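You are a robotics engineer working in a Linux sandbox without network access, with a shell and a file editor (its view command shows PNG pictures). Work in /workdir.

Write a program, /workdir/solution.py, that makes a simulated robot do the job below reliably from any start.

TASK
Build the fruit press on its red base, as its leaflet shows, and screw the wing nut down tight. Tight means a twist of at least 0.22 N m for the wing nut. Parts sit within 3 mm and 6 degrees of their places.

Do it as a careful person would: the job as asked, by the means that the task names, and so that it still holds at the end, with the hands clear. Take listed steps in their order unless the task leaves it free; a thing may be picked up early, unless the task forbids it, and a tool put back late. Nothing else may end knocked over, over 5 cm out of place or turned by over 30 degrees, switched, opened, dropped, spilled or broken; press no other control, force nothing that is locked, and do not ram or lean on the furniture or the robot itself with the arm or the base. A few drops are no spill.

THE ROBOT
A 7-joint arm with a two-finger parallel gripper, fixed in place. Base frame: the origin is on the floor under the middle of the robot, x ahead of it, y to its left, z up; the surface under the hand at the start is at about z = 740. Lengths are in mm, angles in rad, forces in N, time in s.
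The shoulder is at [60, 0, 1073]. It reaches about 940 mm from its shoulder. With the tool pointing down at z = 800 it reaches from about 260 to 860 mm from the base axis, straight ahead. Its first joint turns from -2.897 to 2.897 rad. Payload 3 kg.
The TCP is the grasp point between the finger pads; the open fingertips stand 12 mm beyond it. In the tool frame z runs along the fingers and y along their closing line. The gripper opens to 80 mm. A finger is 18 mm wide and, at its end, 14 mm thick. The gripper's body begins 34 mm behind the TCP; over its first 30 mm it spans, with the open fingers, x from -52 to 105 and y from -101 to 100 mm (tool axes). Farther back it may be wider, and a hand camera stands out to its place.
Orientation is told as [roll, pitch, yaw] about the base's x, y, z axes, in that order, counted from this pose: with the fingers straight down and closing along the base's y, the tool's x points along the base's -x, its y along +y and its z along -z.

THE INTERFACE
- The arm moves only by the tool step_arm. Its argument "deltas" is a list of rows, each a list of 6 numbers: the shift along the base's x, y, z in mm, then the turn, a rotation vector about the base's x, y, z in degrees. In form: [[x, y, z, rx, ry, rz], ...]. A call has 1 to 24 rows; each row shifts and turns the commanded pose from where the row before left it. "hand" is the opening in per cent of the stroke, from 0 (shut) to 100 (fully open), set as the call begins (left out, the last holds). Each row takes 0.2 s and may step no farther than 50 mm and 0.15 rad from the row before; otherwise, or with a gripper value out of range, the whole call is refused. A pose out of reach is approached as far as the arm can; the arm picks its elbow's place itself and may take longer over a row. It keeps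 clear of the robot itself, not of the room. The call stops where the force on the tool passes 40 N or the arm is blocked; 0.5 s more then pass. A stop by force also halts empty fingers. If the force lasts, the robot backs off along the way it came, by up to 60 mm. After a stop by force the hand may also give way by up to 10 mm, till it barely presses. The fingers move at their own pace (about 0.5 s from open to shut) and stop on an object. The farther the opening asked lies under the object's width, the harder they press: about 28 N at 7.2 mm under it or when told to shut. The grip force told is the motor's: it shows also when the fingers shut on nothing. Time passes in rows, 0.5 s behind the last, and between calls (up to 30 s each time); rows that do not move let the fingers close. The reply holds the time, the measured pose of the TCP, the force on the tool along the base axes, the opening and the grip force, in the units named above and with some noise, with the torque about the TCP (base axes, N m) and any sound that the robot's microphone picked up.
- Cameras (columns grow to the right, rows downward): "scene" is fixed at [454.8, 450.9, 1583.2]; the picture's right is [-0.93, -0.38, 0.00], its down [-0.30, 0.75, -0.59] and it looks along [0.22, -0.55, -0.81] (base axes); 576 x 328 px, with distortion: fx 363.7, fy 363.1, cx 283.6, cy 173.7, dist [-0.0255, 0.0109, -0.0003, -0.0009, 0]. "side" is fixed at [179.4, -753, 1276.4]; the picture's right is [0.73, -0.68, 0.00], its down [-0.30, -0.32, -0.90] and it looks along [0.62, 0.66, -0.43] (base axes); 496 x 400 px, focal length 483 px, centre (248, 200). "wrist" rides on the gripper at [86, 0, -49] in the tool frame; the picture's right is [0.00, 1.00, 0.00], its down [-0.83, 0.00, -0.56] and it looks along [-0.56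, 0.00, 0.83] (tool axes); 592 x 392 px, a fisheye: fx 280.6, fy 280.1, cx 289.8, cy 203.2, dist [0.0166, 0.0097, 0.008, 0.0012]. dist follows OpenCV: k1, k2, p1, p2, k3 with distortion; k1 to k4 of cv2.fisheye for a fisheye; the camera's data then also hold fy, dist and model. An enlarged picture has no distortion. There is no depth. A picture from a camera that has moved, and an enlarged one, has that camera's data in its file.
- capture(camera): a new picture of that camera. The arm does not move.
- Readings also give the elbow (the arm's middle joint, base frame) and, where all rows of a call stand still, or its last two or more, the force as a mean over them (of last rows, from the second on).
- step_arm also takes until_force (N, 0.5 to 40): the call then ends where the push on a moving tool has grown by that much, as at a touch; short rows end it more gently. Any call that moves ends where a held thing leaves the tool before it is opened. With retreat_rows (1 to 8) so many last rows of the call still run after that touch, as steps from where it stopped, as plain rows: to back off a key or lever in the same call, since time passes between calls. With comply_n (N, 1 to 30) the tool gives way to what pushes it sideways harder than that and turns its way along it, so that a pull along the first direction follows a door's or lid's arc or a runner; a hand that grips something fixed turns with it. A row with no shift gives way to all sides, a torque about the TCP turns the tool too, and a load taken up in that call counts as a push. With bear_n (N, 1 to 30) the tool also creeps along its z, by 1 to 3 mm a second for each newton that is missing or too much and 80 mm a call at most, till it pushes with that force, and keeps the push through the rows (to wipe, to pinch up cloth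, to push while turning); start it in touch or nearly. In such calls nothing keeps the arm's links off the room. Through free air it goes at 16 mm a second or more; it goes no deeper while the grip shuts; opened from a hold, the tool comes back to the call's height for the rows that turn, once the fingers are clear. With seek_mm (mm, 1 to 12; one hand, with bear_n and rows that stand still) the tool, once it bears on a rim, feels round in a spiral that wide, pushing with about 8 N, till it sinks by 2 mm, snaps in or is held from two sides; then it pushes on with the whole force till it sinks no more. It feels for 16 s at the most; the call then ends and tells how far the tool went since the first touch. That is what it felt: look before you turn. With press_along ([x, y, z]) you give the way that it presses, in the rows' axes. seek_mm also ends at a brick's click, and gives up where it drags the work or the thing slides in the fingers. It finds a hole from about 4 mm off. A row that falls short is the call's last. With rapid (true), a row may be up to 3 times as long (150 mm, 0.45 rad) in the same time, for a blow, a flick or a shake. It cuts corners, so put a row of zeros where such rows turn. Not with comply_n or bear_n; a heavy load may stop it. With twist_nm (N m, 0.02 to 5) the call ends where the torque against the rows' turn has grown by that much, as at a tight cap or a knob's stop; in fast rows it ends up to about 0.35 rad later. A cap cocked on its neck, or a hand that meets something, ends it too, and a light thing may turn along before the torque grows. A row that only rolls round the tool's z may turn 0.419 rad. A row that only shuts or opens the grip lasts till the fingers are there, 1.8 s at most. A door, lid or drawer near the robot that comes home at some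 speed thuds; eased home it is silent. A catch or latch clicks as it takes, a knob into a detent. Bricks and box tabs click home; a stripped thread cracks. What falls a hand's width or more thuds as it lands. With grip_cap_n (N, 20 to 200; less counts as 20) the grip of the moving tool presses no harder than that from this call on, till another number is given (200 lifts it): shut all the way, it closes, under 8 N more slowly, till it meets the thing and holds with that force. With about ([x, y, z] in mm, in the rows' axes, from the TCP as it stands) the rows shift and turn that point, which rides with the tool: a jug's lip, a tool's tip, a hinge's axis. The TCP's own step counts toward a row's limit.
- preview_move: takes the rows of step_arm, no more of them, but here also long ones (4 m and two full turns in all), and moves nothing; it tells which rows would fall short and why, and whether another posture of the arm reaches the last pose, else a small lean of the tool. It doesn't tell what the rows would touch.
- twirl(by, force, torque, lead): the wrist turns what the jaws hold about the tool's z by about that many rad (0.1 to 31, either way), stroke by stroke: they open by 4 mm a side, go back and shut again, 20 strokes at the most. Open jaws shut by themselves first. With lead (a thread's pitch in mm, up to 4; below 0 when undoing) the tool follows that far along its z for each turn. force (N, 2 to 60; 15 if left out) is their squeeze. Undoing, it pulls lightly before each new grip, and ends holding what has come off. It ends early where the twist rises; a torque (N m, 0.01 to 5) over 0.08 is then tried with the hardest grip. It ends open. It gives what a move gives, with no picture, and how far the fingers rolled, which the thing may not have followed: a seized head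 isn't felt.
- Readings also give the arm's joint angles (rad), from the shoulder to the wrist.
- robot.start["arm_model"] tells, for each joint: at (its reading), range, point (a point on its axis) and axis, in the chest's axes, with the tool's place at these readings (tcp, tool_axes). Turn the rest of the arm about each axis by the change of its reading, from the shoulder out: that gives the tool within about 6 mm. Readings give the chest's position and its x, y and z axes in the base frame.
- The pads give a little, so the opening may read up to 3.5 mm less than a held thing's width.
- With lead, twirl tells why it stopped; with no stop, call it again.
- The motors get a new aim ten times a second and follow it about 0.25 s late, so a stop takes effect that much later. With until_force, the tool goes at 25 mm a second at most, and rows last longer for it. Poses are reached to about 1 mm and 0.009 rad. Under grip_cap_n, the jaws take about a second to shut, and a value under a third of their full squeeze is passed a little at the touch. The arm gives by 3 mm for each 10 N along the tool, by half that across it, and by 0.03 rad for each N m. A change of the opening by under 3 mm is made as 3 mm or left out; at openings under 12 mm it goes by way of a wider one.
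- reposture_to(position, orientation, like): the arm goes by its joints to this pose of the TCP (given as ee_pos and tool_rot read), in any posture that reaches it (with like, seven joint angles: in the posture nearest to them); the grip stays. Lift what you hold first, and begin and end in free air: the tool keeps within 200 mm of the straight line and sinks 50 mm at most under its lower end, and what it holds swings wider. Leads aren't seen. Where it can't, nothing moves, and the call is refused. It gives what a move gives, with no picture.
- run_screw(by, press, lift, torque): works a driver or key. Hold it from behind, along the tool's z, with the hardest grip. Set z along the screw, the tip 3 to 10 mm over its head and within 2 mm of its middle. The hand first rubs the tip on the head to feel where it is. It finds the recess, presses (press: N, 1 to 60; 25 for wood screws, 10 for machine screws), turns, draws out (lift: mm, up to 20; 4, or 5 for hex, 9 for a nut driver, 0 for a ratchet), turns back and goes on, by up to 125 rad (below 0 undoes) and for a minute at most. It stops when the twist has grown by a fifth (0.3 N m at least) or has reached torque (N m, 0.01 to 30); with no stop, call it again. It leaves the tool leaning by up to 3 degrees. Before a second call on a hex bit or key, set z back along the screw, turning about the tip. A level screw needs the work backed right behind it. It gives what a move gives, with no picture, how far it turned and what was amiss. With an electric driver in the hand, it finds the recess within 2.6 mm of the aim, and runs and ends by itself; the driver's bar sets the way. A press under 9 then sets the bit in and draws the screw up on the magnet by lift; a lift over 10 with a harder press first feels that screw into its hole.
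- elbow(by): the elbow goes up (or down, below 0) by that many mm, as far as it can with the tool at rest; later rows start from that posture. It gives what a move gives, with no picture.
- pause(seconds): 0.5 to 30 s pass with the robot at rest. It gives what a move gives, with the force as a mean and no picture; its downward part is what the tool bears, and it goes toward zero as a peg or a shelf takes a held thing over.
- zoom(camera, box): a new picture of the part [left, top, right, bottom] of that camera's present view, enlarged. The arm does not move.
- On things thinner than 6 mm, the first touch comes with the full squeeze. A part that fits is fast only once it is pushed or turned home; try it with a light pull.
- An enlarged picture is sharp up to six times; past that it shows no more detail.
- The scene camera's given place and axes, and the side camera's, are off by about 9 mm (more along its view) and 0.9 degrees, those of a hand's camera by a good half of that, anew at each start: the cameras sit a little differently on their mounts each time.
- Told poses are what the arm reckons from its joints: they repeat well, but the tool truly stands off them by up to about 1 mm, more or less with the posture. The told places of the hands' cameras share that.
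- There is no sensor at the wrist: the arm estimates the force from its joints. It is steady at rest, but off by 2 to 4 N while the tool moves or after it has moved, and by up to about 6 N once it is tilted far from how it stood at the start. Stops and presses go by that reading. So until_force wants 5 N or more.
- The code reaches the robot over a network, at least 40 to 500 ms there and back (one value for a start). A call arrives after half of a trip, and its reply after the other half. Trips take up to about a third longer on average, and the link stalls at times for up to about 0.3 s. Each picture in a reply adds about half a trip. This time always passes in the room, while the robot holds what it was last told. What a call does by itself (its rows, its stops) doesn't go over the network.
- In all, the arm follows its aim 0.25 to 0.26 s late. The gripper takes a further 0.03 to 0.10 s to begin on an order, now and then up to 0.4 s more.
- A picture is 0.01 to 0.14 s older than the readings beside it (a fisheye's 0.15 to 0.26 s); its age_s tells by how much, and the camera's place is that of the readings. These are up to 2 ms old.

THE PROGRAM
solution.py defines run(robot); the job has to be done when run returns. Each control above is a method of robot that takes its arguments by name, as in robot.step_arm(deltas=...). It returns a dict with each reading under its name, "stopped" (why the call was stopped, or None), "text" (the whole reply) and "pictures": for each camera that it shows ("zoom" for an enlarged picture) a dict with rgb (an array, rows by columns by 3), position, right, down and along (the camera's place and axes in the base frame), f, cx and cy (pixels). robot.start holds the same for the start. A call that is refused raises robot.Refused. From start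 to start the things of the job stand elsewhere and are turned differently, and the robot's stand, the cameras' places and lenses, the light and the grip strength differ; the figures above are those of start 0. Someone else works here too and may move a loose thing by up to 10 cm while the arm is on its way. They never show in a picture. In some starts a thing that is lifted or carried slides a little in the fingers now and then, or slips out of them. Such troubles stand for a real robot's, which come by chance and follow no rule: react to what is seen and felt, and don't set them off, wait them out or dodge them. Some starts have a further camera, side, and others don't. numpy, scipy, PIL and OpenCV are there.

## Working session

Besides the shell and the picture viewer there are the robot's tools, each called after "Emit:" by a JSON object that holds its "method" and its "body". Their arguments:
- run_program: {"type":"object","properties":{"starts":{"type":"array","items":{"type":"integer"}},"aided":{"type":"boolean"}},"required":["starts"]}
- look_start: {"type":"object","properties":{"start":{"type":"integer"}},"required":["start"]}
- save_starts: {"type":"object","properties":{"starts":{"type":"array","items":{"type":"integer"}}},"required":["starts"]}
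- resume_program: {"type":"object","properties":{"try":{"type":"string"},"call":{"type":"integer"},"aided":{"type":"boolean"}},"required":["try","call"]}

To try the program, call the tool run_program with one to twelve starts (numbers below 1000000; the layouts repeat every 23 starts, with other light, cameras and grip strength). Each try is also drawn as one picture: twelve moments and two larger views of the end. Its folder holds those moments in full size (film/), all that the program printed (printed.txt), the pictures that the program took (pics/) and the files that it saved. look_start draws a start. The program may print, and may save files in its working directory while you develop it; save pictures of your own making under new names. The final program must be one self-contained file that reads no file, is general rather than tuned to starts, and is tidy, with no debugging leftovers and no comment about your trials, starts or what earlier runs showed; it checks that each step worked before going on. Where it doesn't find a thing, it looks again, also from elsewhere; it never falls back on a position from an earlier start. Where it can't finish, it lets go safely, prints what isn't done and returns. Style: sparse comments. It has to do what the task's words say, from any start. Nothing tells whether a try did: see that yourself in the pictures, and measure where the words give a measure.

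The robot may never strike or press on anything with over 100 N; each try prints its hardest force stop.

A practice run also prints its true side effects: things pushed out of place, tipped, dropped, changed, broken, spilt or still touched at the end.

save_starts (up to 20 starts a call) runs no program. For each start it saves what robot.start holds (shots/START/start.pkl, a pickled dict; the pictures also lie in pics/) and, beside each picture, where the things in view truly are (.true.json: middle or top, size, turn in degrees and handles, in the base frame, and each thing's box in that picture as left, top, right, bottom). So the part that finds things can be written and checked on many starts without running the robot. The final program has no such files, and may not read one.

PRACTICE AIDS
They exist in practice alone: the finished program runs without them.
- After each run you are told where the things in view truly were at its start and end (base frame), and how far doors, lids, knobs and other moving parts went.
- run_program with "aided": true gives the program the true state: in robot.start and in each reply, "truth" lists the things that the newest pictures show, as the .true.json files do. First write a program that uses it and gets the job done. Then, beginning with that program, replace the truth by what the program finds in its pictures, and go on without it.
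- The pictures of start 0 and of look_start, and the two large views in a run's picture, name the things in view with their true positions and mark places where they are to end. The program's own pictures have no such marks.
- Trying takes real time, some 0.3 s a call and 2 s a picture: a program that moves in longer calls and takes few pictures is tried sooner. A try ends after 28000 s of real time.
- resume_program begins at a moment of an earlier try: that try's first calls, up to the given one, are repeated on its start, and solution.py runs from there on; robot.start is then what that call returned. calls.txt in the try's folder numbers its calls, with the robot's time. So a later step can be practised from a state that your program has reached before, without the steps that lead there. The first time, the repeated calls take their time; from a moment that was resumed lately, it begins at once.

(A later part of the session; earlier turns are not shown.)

```bash
cd /workdir && wc -l src/* && cat build.py && cat src/a_head.py src/b_view.py
```

```text
   70 src/a_head.py
  206 src/b_view.py
  283 src/c_parts.py
  134 src/d_arm.py
  284 src/e_bench.py
  485 src/f_job.py
   37 src/z_dbg.py
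 1499 total
import glob, sys, re
a = sys.argv[1:]
final = 'final' in a
parts = [open(f).read().strip('\n') for f in sorted(glob.glob('/workdir/src/*.py')) if not (final and 'z_dbg' in f)]
text = '\n\n\n'.join(parts) + '\n'
if final: text = ''.join(l for l in text.splitlines(True) if not l.rstrip().endswith('#dbg'))
if 'resume' in a:
    run, step = a[a.index('resume') + 1:][:2]
    name, clock, state = [l.strip().split('|') for l in open(f'/workdir/runs/{run}/states.txt') if l.startswith(step + '|')][0]
    calls = [l.split() for l in open(f'/workdir/runs/{run}/calls.txt') if l[0].isdigit()]
    print('resume', run, 'call', min(calls, key=lambda c: abs(float(c[1]) - float(clock))), clock)
    text += 'RESUME = %r\n' % state
for f in a:
    if f.endswith('.py'): text += open(f).read()
open('/workdir/solution.py', 'w').write(text); compile(text, 'solution.py', 'exec'); print(len(text.splitlines()), 'lines')
"""Builds the fruit press on its base and screws the wing nut down tight.

Things are found by fitting their edges to enlarged pictures of the wrist camera.
Lengths are in mm; the hand's orientation is (yaw, pitch, roll) with the yaw unwrapped.
"""
from collections import Counter
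from dataclasses import dataclass, replace
from functools import cached_property
from itertools import islice, permutations, product

import cv2
import numpy as np
from scipy.optimize import least_squares
from scipy.spatial.transform import Rotation

UP = np.array([0., 0., 1.])
SHOULDER = np.array([60., 0., 1073.])
CAMERA_AT = np.array([86., 0., -49.])
CAMERA_AXES = np.array([[0, 1, 0], [-.8267, 0, -.5626], [-.5626, 0, .8267]]).T
YAW_RANGE = (-1.9, 3.3)
SIGHT = .39
CLEAR = 190.


class GiveUp(Exception):
    """The job can't be finished."""


class Missed(Exception):
    """A step failed and may be tried again."""


def turn(yaw, pitch=0., roll=0.):
    return Rotation.from_euler('xyz', [roll, pitch, yaw]).as_matrix()


def tool_axes(angles):
    return turn(*angles) * [-1, 1, -1]


def heading(angle):
    return np.array([np.cos(angle), np.sin(angle), 0.])


def azimuth(p):
    return np.arctan2(p[1] - SHOULDER[1], p[0] - SHOULDER[0])


def apart(a, b):
    return np.hypot(a[0] - b[0], a[1] - b[1])


def level(p, z):
    return np.array([p[0], p[1], z])


def wrapped(angle, period):
    return (angle + period / 2) % period - period / 2


def slab(xs, ys, zs, spacing=6.):
    return np.array(list(product(*(np.linspace(a, b, int(np.ceil(abs(b - a) / spacing)) + 1) for a, b in (xs, ys, zs)))))


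def yaws_like(yaw, period, p):
    """The yaws, a whole number of periods from this one, that the wrist can take at p."""
    low, high = azimuth(p) + np.array(YAW_RANGE)
    return np.arange(low + (yaw - low) % period, high, period)


# ---------------------------------------------------------------- pictures
# A shape is an array of edge points, each row a place and a tangent. A solid's edges also
# have the normals of the two faces that meet there.

def circle(radius, z, count=None):
    a = np.linspace(0, 2 * np.pi, count or int(16 + radius), endpoint=False)
    return np.c_[radius * np.cos(a), radius * np.sin(a), 0 * a + z, -np.sin(a), np.cos(a), 0 * a]


def line(a, b, count):
    a, b = np.array(a, float), np.array(b, float)
    return np.c_[np.linspace(a, b, count + 2)[1:-1], np.tile((b - a) / np.linalg.norm(b - a), (count, 1))]


def oblong(x, y, z, counts=(3, 5)):
    corners = np.array([[-x, -y, z], [x, -y, z], [x, y, z], [-x, y, z]])
    return np.vstack([line(corners[i - 1], corners[i], counts[1 - i % 2]) for i in range(4)])


def lathe(*corners):
    """A round solid's edges; a corner is its radius, its z and the way its two faces look, in degrees outward from up."""
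    edges = []
    for radius, z, *faces in corners:
        edge = circle(radius, z)
        edges.append(np.hstack([edge] + [edge[:, :3] * [1, 1, 0] * np.sin(a) / radius + UP * np.cos(a) for a in np.radians(faces)]))
    return np.vstack(edges)


def box(middle, half, counts):
    edges = []
    for k, a, b in product(range(3), (-1, 1), (-1, 1)):
        end, one, other = np.roll(np.diag([1, a, b]), k, axis=1)
        edge = line(middle + (one + other - end) * half, middle + (one + other + end) * half, counts[k])
        edges.append(np.c_[edge, np.tile(np.r_[one, other], (counts[k], 1))])
    return np.vstack(edges)


def placed(shape, p, axes=np.eye(3)):
    """The shape at p with these axes; both may be arrays of many."""
    moved = shape.reshape(-1, 3) @ np.swapaxes(axes, -1, -2)
    moved = moved.reshape(moved.shape[:-2] + shape.shape)
    return moved + (np.expand_dims(np.asarray(p, float) + np.zeros(3), -2) @ np.eye(3, shape.shape[1]))


def facing(edges, eye, test=np.logical_or):
    """The shape that a solid shows to eye: hidden edges lose their tangent. With an exclusive or, its outline."""
    sight = eye - edges[..., :3]
    shown = test((sight * edges[..., 6:9]).sum(-1) > 0, (sight * edges[..., 9:]).sum(-1) > 0)
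    return np.concatenate([edges[..., :3], edges[..., 3:6] * shown[..., None]], -1)


def sample(image, pixels, border=cv2.BORDER_REPLICATE):
    return cv2.remap(image, pixels.astype(np.float32), None, cv2.INTER_LINEAR, borderMode=border)


def grain(image, blur, noise):
    """The directions of an image's edges, as complex numbers of twice their angle."""
    image = cv2.GaussianBlur(image, (0, 0), blur)
    slope = cv2.Sobel(image, -1, 1, 0) / 8 + 1j * cv2.Sobel(image, -1, 0, 1) / 8
    return (-(slope ** 2).sum(2) / ((np.abs(slope) ** 2).sum(2) + noise)).astype(np.complex64)


class View:
    """An enlarged wrist picture; mount corrects the camera's place (mm) and turn (0.01 rad) on the hand."""

    def __init__(self, picture, tcp, opening, mount):
        self.rgb = picture['rgb'].astype(np.float32)
        self.soft = cv2.GaussianBlur(np.sqrt(self.rgb * 255), (0, 0), .8)
        self.f = picture['f']
        self.middle = np.array([picture['cx'], picture['cy']]) - .5
        self.told = Rotation.from_matrix(np.array([picture[k] for k in ('right', 'down', 'along')]).T).as_matrix()
        self.tcp, self.tool, self.opening = tcp, self.told @ CAMERA_AXES.T, opening
        self.remount(mount)

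    def remount(self, mount):
        self.axes = self.told @ Rotation.from_rotvec(mount[3:] / 100).as_matrix()
        self.eye = self.tcp + self.tool @ (CAMERA_AT + mount[:3])

    def pixels(self, points):
        q = (points - self.eye) @ self.axes
        return self.f * q[..., :2] / np.maximum(q[..., 2:], 1e-3) + self.middle

    def shows(self, points):
        """Which points lie in the picture and not behind the hand."""
        u = self.pixels(points)
        inside = ((u > 3) & (u < np.array(self.rgb.shape[1::-1]) - 4)).all(-1)
        eye, ends = (self.eye - self.tcp) @ self.tool, (points - self.tcp) @ self.tool
        x, y, z = np.moveaxis(eye + (ends - eye) * ((eye[0] - 9) / np.maximum(eye[0] - ends[..., :1], 1e-3)), -1, 0)
        beside = np.abs(y) - self.opening / 2
        return inside & ~((ends[..., 0] < 9) & ((z < -30) | (z < 14) & (beside > -2) & (beside < 24)))

    def visible(self, shape):
        return self.shows(shape[..., :3]) & shape[..., 3:].any(-1)

    def colour(self, points):
        """The middling tint at the points, against the picture's grey: log(red / green), log(green / blue)."""
        everywhere, here = (-np.diff(np.log(rgb.reshape(-1, 3) + 4))
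                            for rgb in (self.rgb[::6, ::6], sample(self.rgb, self.pixels(points)[None])))
        grey = np.vstack([everywhere[np.abs(everywhere).max(1) < .22], [0, 0]])
        return np.median(here, 0) - np.median(grey, 0)

    def edges(self, shape, reach):
        """For each edge point the likeliest picture edge within reach pixels, its normal, and whether there is one."""
        u = self.pixels(shape[:, :3])
        along = self.pixels(shape[:, :3] + shape[:, 3:] * .05) - u
        along /= np.linalg.norm(along, axis=1, keepdims=True) + 1e-9
        normal = along[:, ::-1] * [1, -1]
        offsets = np.arange(-reach - 2, reach + 2.01, .5)
        across = u[:, None] + normal[:, None] * offsets[:, None]
        profile = np.mean([sample(self.soft, across + along[:, None] * k) for k in (-1.5, 0, 1.5)], 0)
        slope = np.linalg.norm(profile[:, 2:] - profile[:, :-2], axis=2)
        peak = (slope[:, 1:-1] >= slope[:, 2:]) & (slope[:, 1:-1] > slope[:, :-2])
        best = (peak * np.sqrt(slope[:, 1:-1]) * np.exp(-(offsets[2:-2] / reach) ** 2)).argmax(1)
        rows = np.arange(len(u))
        a, b, c = (slope[rows, best + i] for i in range(3))
        off = offsets[best + 2] + .25 * (a - c) / np.minimum(a - 2 * b + c, -1e-6)
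        return u + normal * off[:, None], normal, peak[rows, best] & (b > 1.5) & self.visible(shape)

    @cached_property
    def directions(self):
        field = grain(self.soft, 1.2, 3)
        return np.dstack([field.real, field.imag])

    def agreement(self, shapes):
        """For each of many shapes, how well the picture's edges run along it, up to 1."""
        u = self.pixels(shapes[..., :3])
        along = (self.pixels(shapes[..., :3] + shapes[..., 3:] * .05) - u) @ [1, -1j]
        seen = sample(self.directions, u, cv2.BORDER_CONSTANT) @ [1, 1j]
        return (seen * along ** 2 / (np.abs(along) ** 2 + 1e-9)).real.sum(-1) / np.maximum((along != 0).sum(-1), 1)

    @cached_property
    def strokes(self):
        """The picture's straight pieces of edge, each as the two lines of sight to its ends."""
        found = [cv2.createLineSegmentDetector().detect(self.soft[..., c].astype(np.uint8))[0] for c in (0, 2)]
        ends = np.vstack([np.zeros((0, 2, 2))] + [lines.reshape(-1, 2, 2) for lines in found if lines is not None])
        ends = ends[np.linalg.norm(ends[:, 0] - ends[:, 1], axis=1) > 9]
        return np.dstack([(ends - self.middle) / self.f, np.ones((len(ends), 2))]) @ self.axes.T

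    def search(self, shape, centre, half, yaws, count):
        """The best places of an upright shape on the level of centre, as (score, place, yaw)."""
        cell = 1.5 if half > 60 else 1.
        margin, n = int(np.hypot(*shape[:, :2].T).max() / cell) + 2, int(half / cell)
        steps = np.arange(-n - margin, n + margin + 1) * cell
        grid = np.dstack(np.meshgrid(steps, steps) + (np.zeros((len(steps),) * 2),)) + centre
        grains = {z: grain(sample(self.soft, self.pixels(grid + UP * z)), .6, 20) * self.shows(grid + UP * z)
                  for z in np.unique(shape[:, 2])}
        scores = np.zeros((len(yaws), 2 * n + 1, 2 * n + 1), np.float32)
        for score, yaw in zip(scores, yaws):
            for x, y, z, tx, ty, _ in placed(shape, 0, turn(yaw)):
                i, j = margin + round(y / cell), margin + round(x / cell)
                window = grains[min(grains, key=lambda k: abs(k - z))][i:i + 2 * n + 1, j:j + 2 * n + 1]
                score += (window * np.complex64((tx - 1j * ty) ** 2 / len(shape))).real
        best = scores.max(0)
        peaks = np.argwhere((best == cv2.dilate(best, np.ones((9, 9)))) & (best > .1))
        peaks = sorted(peaks, key=lambda at: -best[tuple(at)])[:count]
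        return [(best[i, j], grid[i + margin, j + margin], yaws[scores[:, i, j].argmax()]) for i, j in peaks]


def in_batches(work, *arrays):
    return np.concatenate([np.zeros(0)] + [work(*(array[i:i + 2000] for array in arrays)) for i in range(0, len(arrays[0]), 2000)])


def ridges(views, low, high):
    """The straight pieces of edge between two corners of space on which the views agree: middle, direction, length."""
    best = {}
    for a, b in permutations(views, 2):
        planes = np.cross(b.strokes[:, 0], b.strokes[:, 1])
        depths = (planes @ (b.eye - a.eye))[:, None, None] / (np.einsum('ikx,jx->jik', a.strokes, planes) + 1e-12)
        ends = a.eye + depths[..., None] * a.strokes
        inside = ((ends > low) & (ends < high)).all((2, 3))
        start, way = ends[inside][:, 0], np.diff(ends[inside], axis=1)[:, 0]
        lengths = np.linalg.norm(way, axis=1)
        along = way / lengths[:, None]
        shapes = np.stack([np.c_[start + way * k / 6, along] for k in range(1, 6)], 1)
        scores = in_batches(lambda some: np.sort([view.agreement(some) for view in views], 0)[1:].mean(0), shapes)
        for stroke, score, *ridge in zip(np.nonzero(inside)[1], scores, start + way / 2, along, lengths):
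            if score > best.get((a, stroke), [.6])[0]:
                best[a, stroke] = score, ridge
    return [ridge for _, ridge in best.values()]


def fit(views, model, start, spread, reaches=(3, 1.5, 1, 1)):
    """Moves the numbers of model(numbers, view) till its edges lie on the pictures' edges; reaches are in mm.

    Returns the numbers and the share of the visible edge points that found their edge.
    """
    x = start = np.array(start, float)
    for reach in reaches:
        found, shown = [], 0
        for view in views:
            shape = model(x, view)
            scale = view.f / ((shape[:, :3].mean(0) - view.eye) @ view.axes[:, 2])
            found.append(view.edges(shape, np.clip(reach * scale, 2, 40)) + (np.clip(scale, 1.5, 4),))
            shown += view.visible(shape).sum()

        def misses(x):
            gaps = [((view.pixels(model(x, view)[:, :3]) - u) * normal).sum(1)[ok] / scale
                    for view, (u, normal, ok, scale) in zip(views, found)]
            return np.concatenate(gaps)

        def costs(x, soft=max(.25, reach / 5)):
            gaps = misses(x) / soft
            return np.r_[np.sign(gaps) * np.sqrt(np.log1p(gaps ** 2)), (x - start) / spread]

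        x = least_squares(costs, x, x_scale=spread, max_nfev=8).x
    return x, (np.abs(misses(x)) < .5).sum() / max(shown, shape[:, 3:].any(1).sum() / 3)
```

```bash
cd /workdir && cat src/c_parts.py
```

```text
# ---------------------------------------------------------------- the parts
# Heights count from a part's foot; seats, the spindle's tip and the pockets' rim from the table.

@dataclass(eq=False)
class Kind:
    """shape is what shows from above when it stands; face, the points whose colour must lie within tints."""
    name: str
    radius: float
    height: float
    shape: np.ndarray
    face: np.ndarray
    tints: tuple
    edges: np.ndarray = None
    width: float = 0.
    grip_heights: tuple = ()
    seats: tuple = ()
    two_way: bool = False
    yaws: tuple = (0.,)
    least_score: float = .65

    def spot(self, view, centre, half, count=6):
        """The parts of this kind that the view shows standing round centre."""
        parts = []
        for score, p, yaw in view.search(self.shape, centre, half, self.yaws, count):
            if score > self.least_score and Part(self, p, yaw).has_colour(view):
                x, _ = fit([view], lambda x, _: placed(self.shape, level(x, p[2]), turn(x[2])),
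                           [p[0], p[1], yaw], [2, 2, .1], (2, 1, 1))
                parts.append(Part(self, level(x, p[2]), x[2], score))
        return parts

    def scores(self, views, middles, axes, every=2):
        def score(middles, axes):
            edges = placed(self.edges[::every], middles - axes[..., 2] * self.height / 2, axes)
            return np.mean([view.agreement(facing(edges, view.eye)) for view in views], 0)
        return in_batches(score, middles, axes)

    def anchors(self, length):
        """The places and tangents on the part where a straight piece of edge of that length may lie."""
        if self is STAVE:
            return [(np.array([4.6, 10.6, z]), UP) for z in (1 + length / 2, 84 - length / 2) if 22 < length < 95]
        rims = HUB[:14:2] if self is NUT else self.edges[self.edges[:, 1] == 0]
        return [(edge[:3], edge[3:6]) for edge in rims if np.hypot(*edge[:2]) > max(10, length / 1.1)]

    def taken(self, middles, axes, posts):
        """Which of these poses run into the posts."""
        def inside(middles, axes):
            beside, above = gaps(placed(self.face[2::4, :3], middles - axes[..., 2] * self.height / 2, axes), posts)
            return ((beside < -1) & (above < 1.5)).any(-1).mean(-1)
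        return in_batches(inside, middles, axes) > .35

    def find(self, views, low, high, posts):
        """The likeliest parts of this kind, in any pose, between two corners of space and outside the posts."""
        spins = Rotation.from_rotvec(np.outer(np.arange(0, 2 * np.pi, .18), [1, 0, 0])).as_matrix()
        middles, axes = [np.zeros((0, 3))], [np.zeros((0, 3, 3))]
        for place, along, length in ridges(views, low, high):
            for (anchor, tangent), sense in product(self.anchors(length), (1, -1)):
                axes.append(frame(along * sense) @ spins @ frame(tangent).T)
                middles.append(place + axes[-1] @ (UP * self.height / 2 - anchor))
        middles, axes = np.vstack(middles), np.vstack(axes)
        scores = self.scores(views, middles, axes) - (middles[:, 2] < low[2] + 3)
        best = np.argsort(-scores)[:8000]
        best = best[~self.taken(middles[best], axes[best], posts)][:300]
        middles, axes, scores = middles[best], axes[best], scores[best]
        noise = np.random.default_rng(0)
        for step in np.geomspace(1, .25, 70 if len(best) else 0):
            moved = middles + noise.normal(0, step, middles.shape)
            turned = Rotation.from_rotvec(noise.normal(0, step / 17, middles.shape)).as_matrix() @ axes
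            new = self.scores(views, moved, turned)
            better = new > scores
            middles[better], axes[better], scores[better] = moved[better], turned[better], new[better]
        parts = []
        for i in np.argsort(-scores):
            if all(np.linalg.norm(middles[i] - part.middle) > 4 for part in parts) and len(parts) < 10:
                parts.append(posed(self, middles[i], axes[i], scores[i]))
        return parts


@dataclass(eq=False)
class Part:
    """Its foot is at p; it is tipped by tilt toward yaw and turned by spin about its own axis."""
    kind: Kind
    p: np.ndarray
    yaw: float = 0.
    score: float = 0.
    tilt: float = 0.
    spin: float = 0.

    @property
    def axes(self):
        return turn(self.yaw, self.tilt) @ turn(self.spin)

    @property
    def middle(self):
        return self.p + self.axes[:, 2] * self.kind.height / 2

    @property
    def edges(self):
        return placed(self.kind.edges, self.p, self.axes)

    def flipped(self):
        return replace(self, p=2 * self.middle - self.p, yaw=self.yaw + np.pi, tilt=np.pi - self.tilt, spin=-self.spin)

    def met_from(self, yaw):
        """The same pose told for a hand at that yaw; None if it leans toward one of the fingers."""
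        ahead, left, up = self.axes[:, 2] @ turn(yaw)
        if abs(left) < .12:
            tilt = np.arctan2(ahead, up)
            own = turn(yaw, tilt).T @ self.axes
            foot = self.middle - turn(yaw, tilt) @ UP * self.kind.height / 2
            return Part(self.kind, foot, yaw, self.score, tilt, wrapped(np.arctan2(own[1, 0], own[0, 0]), np.pi))

    def has_colour(self, view):
        tint = view.colour(placed(self.kind.face, self.p, self.axes)[:, :3])
        return all(low < t < high for t, (low, high) in zip(tint, self.kind.tints))

    def shift_in(self, view):
        """How far the view shows the part from its place, or None if it isn't there."""
        shape, steps = facing(self.edges, view.eye), slab((-5, 5), (-5, 5), (0, 0), .4)
        scores = view.agreement(placed(shape, steps))
        x, share = fit([view], lambda x, _: placed(shape, level(x, 0)), steps[scores.argmax(), :2], [2, 2], (1, .7, .7))
        dbg('last look', self.kind.name, x, round(scores.max(), 2), round(share, 2))  #dbg
        if scores.max() > .35:
            return level(x, 0) * (not self.tilt)

    def refined(self, views):
        """The pose that fits the views best; its score grows with the edges that they bear out."""
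        kind, start = self.kind, self.axes

        def pose(x):
            axes = Rotation.from_rotvec(x[3:]).as_matrix() @ start
            return x[:3] - axes[:, 2] * kind.height / 2, axes

        x, share = fit(views, lambda x, view: facing(placed(kind.edges, *pose(x)), view.eye),
                       np.r_[self.middle, 0, 0, 0], [3, 3, 3, .1, .1, .1], (2, 1.5, 1))
        part = posed(kind, x[:3], pose(x)[1])
        shown = np.mean([view.visible(facing(part.edges, view.eye)).mean() for view in views])
        part.score = (kind.scores(views, x[None, :3], part.axes[None], 1)[0] + share) / 2 * (shown / .7) ** .2
        return part

    def posts(self):
        """Upright cylinders that cover the part: x, y, radius, top."""
        kind = self.kind
        if self.tilt:
            return [(x, y, 2 if kind is STAVE else 5, z + .5) for x, y, z in self.edges[:, :3]]
        if kind is STAVE:
            spots = [(0, y, 5) for y in (-6, 0, 6)]
        elif kind is NUT:
            spots = [(0, 0, 12.5)] + [(x, 0, 5) for x in (-24, -16, 16, 24)]
        elif kind is HOOP:
            spots = [(*point[:2], 10) for point in circle(46.5, 0, 30)]
        elif kind is RACK:
            spots = [(*place[:2], 23) for place in RACK_PLACES] + [(*point[:2], 7) for point in oblong(39, 88, 0, (8, 19))]
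            spots += [(x, y, 7) for x, y in product((-40, 40), (-89, 89))]
        else:
            spots = [(0, 0, kind.radius)]
        return [(*(self.p + turn(self.yaw) @ [x, y, 0])[:2], radius, self.p[2] + kind.height) for x, y, radius in spots]


def gaps(points, posts):
    """How far each point lies beside and above each post."""
    return np.hypot(points[..., :1] - posts[:, 0], points[..., 1:2] - posts[:, 1]) - posts[:, 2], points[..., 2:] - posts[:, 3]


def frame(along):
    across = np.cross(along, [.123, .456, .881])
    across /= np.linalg.norm(across)
    return np.array([along, across, np.cross(along, across)]).T


def posed(kind, middle, axes, score=0.):
    if kind.two_way and axes[2, 2] < 0:
        axes = axes * [1, -1, -1]
    yaw, tilt = np.arctan2(axes[1, 2], axes[0, 2]), np.arccos(np.clip(axes[2, 2], -1, 1))
    own = turn(yaw, tilt).T @ axes
    return Part(kind, middle - axes[:, 2] * kind.height / 2, yaw, score, tilt, np.arctan2(own[1, 0], own[0, 0]))


def chamfered(radius, bore, height, c):
    upper = [(radius - c, height, 0, 0), (radius, height - c, 45, 90), (bore + c, height, 0, 0), (bore, height - c, -45, -45)]
    return upper + [(r, height - z, 180 - a, 180 - b) for r, z, a, b in upper]


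def round_kind(name, radius, height, corners, face, tints, **more):
    edges = lathe(*corners)
    return Kind(name, radius, height, edges[edges[:, 8] == 1, :6], circle(*face), tints, edges, **more)


RED, GREY, WOOD = ((.35, 4), (-.3, .8)), ((-.15, .12), (-.2, .15)), ((0, .6), (.1, 1.6))
TIP, RIM, POCKET_RADIUS, POCKET_STEP = 162., 44.2, 46., np.pi / 5
RACK_FLOOR, POCKET_FLOOR, HOOP_WALL = 5.7, 29.5, 46.5
RACK_PLACES = [np.array([x, y, RACK_FLOOR]) for x in (-23, 23) for y in range(-76, 77, 38)]
POCKETS = np.vstack([placed(oblong(6.6, 12.6, RIM, (2, 4)), POCKET_RADIUS * heading(a), turn(a))
                     for a in np.arange(10) * POCKET_STEP])
SPOUT = np.vstack([line([77, 12 * s, 40], [100, 7.5 * s, 40], 8) for s in (-1, 1)])
WING_TOPS = np.vstack([line([13 * s, y, 21], [28 * s, y, 21], 5) for s, y in product((-1, 1), (-3.7, 3.7))]
                      + [line([28 * s, -4, 21], [28 * s, 4, 21], 2) for s in (-1, 1)])
WINGS = np.array([edge for s in (-1, 1) for edge in box([20.1 * s, 0, 15.3], [8.1, 4.35, 5.6], (5, 2, 3)) if abs(edge[0]) > 13])
HUB = lathe((11.6, 22, 0, 90), (6.7, 22, 0, 0), (11.8, .3, 180, 90))
STAVE_TOP = np.vstack([oblong(4, 10, 85, (2, 7))] + [line([-4, y, 50], [-4, y, 84], 8) for y in (-11, 11)])
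STAVE_FRONT = np.vstack([line([-4, y, 0], [-4, y, 70], 14) for y in (-11, 11)]
                        + [line([x, -9, z], [x, 9, z], n) for x, z, n in ((-5, 1, 14), (-5, 84, 5), (-4, 85, 8), (4, 85, 12))])

BASE = Kind('red base', 77, 45, np.vstack([POCKETS, circle(57, RIM), circle(36.9, RIM), circle(76, 40)]), circle(55, RIM), RED,
            yaws=np.arange(0, POCKET_STEP, .07), least_score=.55)
RACK = Kind('rack', 100, 20, np.vstack([placed(oblong(5, 10.5, 85, (1, 3)), p) for p in RACK_PLACES]
                                       + [oblong(46, 95, 20, (14, 20))]), oblong(40, 85, 20), WOOD,
            yaws=np.arange(0, np.pi, .05), least_score=.4)
STAVE = Kind('stave', 9, 85, STAVE_TOP, line([0, 0, 0], [0, 0, 85], 20), WOOD, box([0, 0, 42.5], [4.6, 10.6, 42.1], (3, 7, 17)),
             22, (74, 62, 50, 35, 20), (POCKET_FLOOR,) * 10, True)
HOOP = round_kind('top hoop', 56.5, 13, [(55.8, 13, 0, 90), (37.1, 13, 0, 0), (56.3, 0, 180, 90)] + [(r, 0, 180, 180) for r in (36.7, 39.5, 53)],
                  (46, 13), RED, width=20, grip_heights=(17,), seats=(107,))
PLATE = round_kind('pressing plate', 35.5, 26, [(34.3, 12, 0, 90), (14, 26, 0, 0), (7.5, 26, 0, 0), (34.8, .3, 180, 90), (7.4, 0, 180, 180)],
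                   (27, 12), ((.08, .6), (.03, .55)), width=30, grip_heights=(26,), seats=(46,))
STRAINER = round_kind('strainer', 34, 16, [(34, 2.5, 0, 90), (10.3, 16, 0, 0), (6.9, 16, 0, 0), (34, 0, 180, 90), (6.9, 0, 180, 180)],
                      (25, 2.5), GREY, width=22, grip_heights=(18,), seats=(30,))
BLOCK = round_kind('pressing block', 24, 24, chamfered(24, 7, 24, 1.5),
                   (16, 24), ((-.05, .35), (-.03, .65)), width=48, grip_heights=(19,), seats=(72, 96), two_way=True, least_score=.8)
COLLAR = round_kind('thrust collar', 15, 9, chamfered(15, 6.75, 9, .8),
                    (11, 9), ((-.1, .5), (.45, 4)), width=30, grip_heights=(14,), seats=(120,), two_way=True)
NUT = Kind('wing nut', 29, 22, np.vstack([HUB[HUB[:, 8] == 1, :6], WING_TOPS]), circle(9, 22), ((-.3, .3), (-.3, .3)),
           np.vstack([HUB, WINGS]), 25, (17,), (129,), yaws=np.arange(0, np.pi, .13), least_score=.5)
RINGS = HOOP, PLATE, STRAINER, BLOCK, COLLAR, NUT
ORDER = [STRAINER] + [STAVE] * 10 + [PLATE, HOOP, BLOCK, BLOCK, COLLAR, NUT]


@dataclass
class Hold:
    """A part in the hand: upright at this pitch, its foot then at offset (ahead, left, up) from the TCP."""
    kind: Kind
    offset: np.ndarray
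    pitch: float
    spin: float = 0.

    @property
    def by_wing(self):
        return self.kind is NUT and abs(self.offset[0]) > 15

    @property
    def width(self):
        if self.by_wing:
            return 8.7
        if self.kind is STAVE:
            return 22 * abs(np.cos(self.spin)) + 10 * abs(np.sin(self.spin))
        if self.kind is NUT and abs(self.spin) > 1:
            return 56.5
        return 71 if self.kind is PLATE and abs(self.pitch) > 1.8 else self.kind.width

    def tcp(self, foot, yaw, tilt=0.):
        return foot - turn(yaw, tilt) @ self.offset

    def part(self, tcp, angles):
        tilt = angles[1] - self.pitch
        return Part(self.kind, tcp + turn(angles[0], tilt) @ self.offset, angles[0], 0., tilt, self.spin)

    def hang(self, pitch):
        """How far the part hangs under the TCP."""
        return -self.part(np.zeros(3), (0, pitch)).edges[:, 2].min()

    def measured(self, view):
        """The hold as the view shows it after any slide or swing between the pads, and the share of edges that agree."""
        kind, hand, start = self.kind, view.tool * [-1, 1, -1], np.r_[self.offset, self.pitch]
        plain = STAVE_FRONT if kind is STAVE else kind.shape
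        usual = -.35 < self.pitch < 1.2 and not (kind is STAVE and self.spin)

        def model(x, _):
            axes = hand @ turn(0, -x[3])
            pose = view.tcp + axes @ x[:3], axes @ turn(self.spin)
            return placed(plain, *pose) if usual else facing(placed(kind.edges, *pose), view.eye)

        def odds(x):
            return -np.sum(np.log1p(((x - start) / [1.5, 9, 5, .1]) ** 2), -1) / 40

        slides = np.array(list(product(np.arange(-4, 4.1), [0], np.arange(-18, 2.5, .6), [0])))
        guesses = []
        for swing in np.arange(-.4, .4, .7 / max(kind.height, kind.radius)):
            xs = start + slides + [0, 0, 0, swing]
            moves = slides[:, None, :3] @ (hand @ turn(0, -xs[0, 3])).T
            scores = view.agreement(model(start + [0, 0, 0, swing], view) + np.dstack([moves, 0 * moves])) + odds(xs)
            guesses.append((scores.max(), xs[scores.argmax()]))
        guesses = [start] + [x for _, x in sorted(guesses, key=lambda guess: -guess[0])[:3]]
        x, share = max((fit([view], model, x, [1, .5, 1.5, .03], (1.2, .8, .8)) for x in guesses),
                       key=lambda result: result[1] + odds(result[0]))
        return Hold(kind, np.array([x[0], self.offset[1], x[2]]), x[3], self.spin), share
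```

```bash
cd /workdir && cat src/d_arm.py src/z_dbg.py
```

```text
# ---------------------------------------------------------------- the arm

class Arm:
    """p and angles are measured; aim is the commanded pose, round which they scatter from call to call."""

    def __init__(self, robot):
        self.robot = robot
        self.mount = np.zeros(6)
        self.read(robot.start)
        self.aim = np.r_[self.p, self.angles]
        picture = robot.capture(camera='wrist')['pictures']['wrist']
        self.lens = picture['f'], np.array([picture['cx'], picture['cy']]), picture['rgb'].shape[1::-1]

    def read(self, reply):
        self.reply = reply
        self.p = np.array(reply['ee_pos'], float)
        self.opening = reply['opening']
        roll, pitch, yaw = reply['tool_rot']
        near = azimuth(self.p) - reply['joint angles'][6]
        self.angles = np.array([near + (yaw - near + np.pi) % (2 * np.pi) - np.pi, pitch, roll])

    def go(self, p, angles=None, opening=None, pace=45., twist=.14, rows=1, **options):
        """Moves straight to the pose, by at most pace mm and twist rad a row; tells whether it got there."""
        goal = np.r_[p, self.aim[3:] if angles is None else angles]
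        way = goal - self.aim
        count = max(rows, int(max(np.linalg.norm(way[:3]) / pace, (abs(way[3]) + np.hypot(*way[4:])) / twist)) + 1)
        poses = np.linspace(self.aim, goal, count + 1)
        if opening is not None:
            options['hand'] = float(np.clip(opening / .8, 0, 100))
        for i in range(0, count, 24):
            piece = poses[i:i + 25]
            self.read(self.robot.step_arm(deltas=deltas(piece), **options))
            note(self, deltas(piece), options)  #dbg
            off = np.r_[self.p, self.angles] - piece[-1]
            arrived = not self.reply['stopped'] and 'short by' not in self.reply['text']
            self.aim = piece[-1] + off * (.2 if arrived and 'bear_n' not in options else 1)
            if 'left the tool' in self.reply['text']:
                raise Missed('it slipped out of the fingers')
            if not arrived:
                return False
        return True

    def reposture(self):
        self.read(self.robot.reposture_to(position=self.p.tolist(), orientation=[0, 0, 0], like=[0, -.2, 0, 2.1, 0, 1.25, 0]))
        self.aim = np.r_[self.p, self.angles]
        dbg('repostured', self.aim, self.reply['joint angles'])  #dbg

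    def could_go(self, stops):
        """Whether the arm's joints can follow a way through these poses."""
        corners = [self.aim] + [np.r_[stop] for stop in stops]
        poses = [self.aim] + [pose for a, b in zip(corners, corners[1:]) for pose in np.linspace(a, b, 4)[1:]]
        text = self.robot.preview_move(deltas=deltas(poses))['text']
        if 'short' in text: dbg('preview', text[:300])  #dbg
        return 'fall short' not in text

    def shift(self, way, **options):
        return self.go(self.aim[:3] + way, **options)

    def rise(self, z, **options):
        return self.p[2] > z - 1 or self.go(level(self.aim, z), **options)

    def feel_in(self, top, depth, enough, asides):
        """Lowers the TCP from top by depth; where it touches before it has sunk enough, tries again a little aside."""
        for aside in asides:
            start = top + turn(self.aim[3]) @ np.r_[aside, 0]
            self.go(start)
            if self.go(start - UP * depth, pace=3, until_force=7) or self.p[2] < top[2] - enough:
                return True
            dbg('touched %.1f of %.1f' % (top[2] - self.p[2], depth), np.array(aside))  #dbg
            self.go(start)
        return False

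    def grip(self, opening):
        self.shift(0, opening=opening, rows=2)

    def view(self, target, radius):
        """An enlarged wrist picture of the ball of that radius round target."""
        self.shift(0)
        f, middle, size = self.lens
        axes = tool_axes(self.angles)
        q = (target - self.p - axes @ CAMERA_AT) @ axes @ CAMERA_AXES
        side = np.hypot(q[0], q[1]) + 1e-9
        half = np.clip(f * np.arctan(radius / np.linalg.norm(q)), 50, 170)
        centre = np.clip(middle + f * np.arctan2(side, q[2]) * q[:2] / side, half, np.array(size) - half)
        reply = self.robot.zoom(camera='wrist', box=np.r_[centre - half, centre + half].round(2).tolist())
        keep(self, reply, target, radius)  #dbg
        return View(reply['pictures']['zoom'], self.p, self.opening, self.mount)


def deltas(poses):
    return [np.r_[b[:3] - a[:3], Rotation.from_matrix(turn(*b[3:]) @ turn(*a[3:]).T).as_rotvec(degrees=True)].tolist()
            for a, b in zip(poses, poses[1:])]


def wrist_joints(p, angles):
    along = tool_axes(angles)[:, 2]
    last = p - 207 * along
    back = SHOULDER - last
    back -= (back @ along) * along
    return last, last + 88 * back / np.linalg.norm(back)


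def in_reach(p, angles):
    return 250 < np.linalg.norm(wrist_joints(p, angles)[1] - SHOULDER) < 706 and apart(p, SHOULDER) > 230


def reachable(p, angles):
    return in_reach(p, angles) and YAW_RANGE[0] - .03 <= angles[0] - azimuth(p) <= YAW_RANGE[1] + .03


BODY = np.vstack([slab((-19, 19), (-101, 101), (-34, -34)), slab((-32, 32), (-101, 101), (-52, -52)),
                  slab((-53, -30), (-14, 14), (-46.5, -46.5)), slab((75, 107), (-25, 25), (-44, -44)),
                  slab((32, 75), (-25, 25), (-58, -58)), slab((-53, 107), (-25, 25), (-85, -85), 12),
                  slab((-35, 35), (-101, 101), (-100, -100), 14), circle(52, -120, 30)[:, :3], circle(52, -150, 30)[:, :3]])
JOINT = np.vstack([circle(66 * np.cos(a), -66 * np.sin(a), 20)[:, :3] for a in (0, .5, .9, 1.3)])
FINGER = np.vstack([slab((-9, 9), (0, thickness), (z, z), 4.5)
                    for z, thickness in ((12, 14), (2, 15.5), (-7.5, 18), (-16, 22), (-25, 25), (-33, 28))])


def hand_points(p, angles, opening):
    """Points on the hand's body, its fingers and the wrist."""
    finger = FINGER + [0, opening / 2, 0]
    hand = np.vstack([BODY, finger, finger * [1, -1, 1]]) @ tool_axes(angles).T + p
    return np.vstack([hand] + [JOINT + joint for joint in wrist_joints(p, angles)])


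def dip(pitch):
    """How far the lowest corner of the fingertips hangs under the TCP."""
    return 12 * abs(np.cos(pitch)) + 9 * abs(np.sin(pitch))


def sag(pitch):
    """How high over a flat top the TCP has to stay."""
    return max(dip(pitch) + 1.5, 8 - (BODY @ tool_axes((0, pitch, 0))[2]).min())
import pickle as _pickle, os as _os
np.set_printoptions(precision=2, suppress=True, linewidth=220)
_LOG = []
_KNOWN = ('clock','ee_pos','tool_rot','contact_force','wrist_torque','opening','finger_force','joint angles','elbow','chest position','chest axes',"joints allow a turn about the tool's z of",'mean force','truth','stops so far')
def note(arm, rows, options):
    r = arm.reply
    extra = [l[:90] for l in r['text'].split('\n') if l.split(':')[0] not in _KNOWN]
    with open('moves.txt', 'a') as f:
        print('%.1f' % r['clock'], len(rows), np.sum(rows, 0).round(1), options, '->', arm.p, arm.angles, 'F', r['contact_force'], r['wrist_torque'], 'op', r['opening'], 'elb', r['elbow'], 'J', np.round(r['joint angles'], 2), extra or '', file=f)
    if any('heard' in l or 'limit' in l or 'short' in l or 'blocked' in l for l in extra): dbg('  ! %.1f' % r['clock'], arm.p, extra)
def keep(arm, reply, target, radius):
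    pic = {k: v for k, v in reply['pictures']['zoom'].items() if k != 'rgb'}
    _LOG.append(dict(pic=pic, tcp=arm.p, angles=arm.angles, opening=arm.opening, mount=arm.mount, target=target, radius=radius, truth=reply.get('truth'), clock=arm.reply['clock']))
    _pickle.dump(_LOG, open('views.pkl', 'wb'))
def dbg(*a):
    with open('log.txt', 'a') as f: print('[%d %.0f]' % (len(_LOG) - 1, _LOG[-1]['clock'] if _LOG else 0), *a, file=f)

def _src(v):
    if isinstance(v, Kind): return next(k for k, o in globals().items() if o is v and k.isupper())
    if isinstance(v, (Part, Hold)): return '%s(%s)' % (type(v).__name__, ', '.join('%s=%s' % (k, _src(o)) for k, o in vars(v).items()))
    if isinstance(v, np.ndarray): return 'np.array(%r)' % v.tolist()
    if isinstance(v, dict): return '{%s}' % ', '.join('%s: %s' % (_src(k), _src(o)) for k, o in v.items())
    if isinstance(v, list): return '[%s]' % ', '.join(map(_src, v))
    if isinstance(v, tuple): return '(%s)' % ''.join(_src(o) + ', ' for o in v)
    if isinstance(v, np.generic): return repr(v.item())
    return repr(v)
def save_state(press):
    press.arm.shift(0)
    state = dict(bench={k: v for k, v in vars(press.bench).items() if k != 'arm'}, mount=press.arm.mount,
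                 press={k: v for k, v in vars(press).items() if k not in ('arm', 'bench')})
    with open('states.txt', 'a') as f: print(press.to_do()[0], press.arm.reply['clock'], _src(state), sep='|', file=f)
RESUME = None
def load_state(press):
    if RESUME:
        state = eval(RESUME)
        vars(press.bench).update(state['bench']); vars(press).update(state['press']); press.arm.mount = state['mount']
    if 'experiment' in globals(): experiment(press)
```

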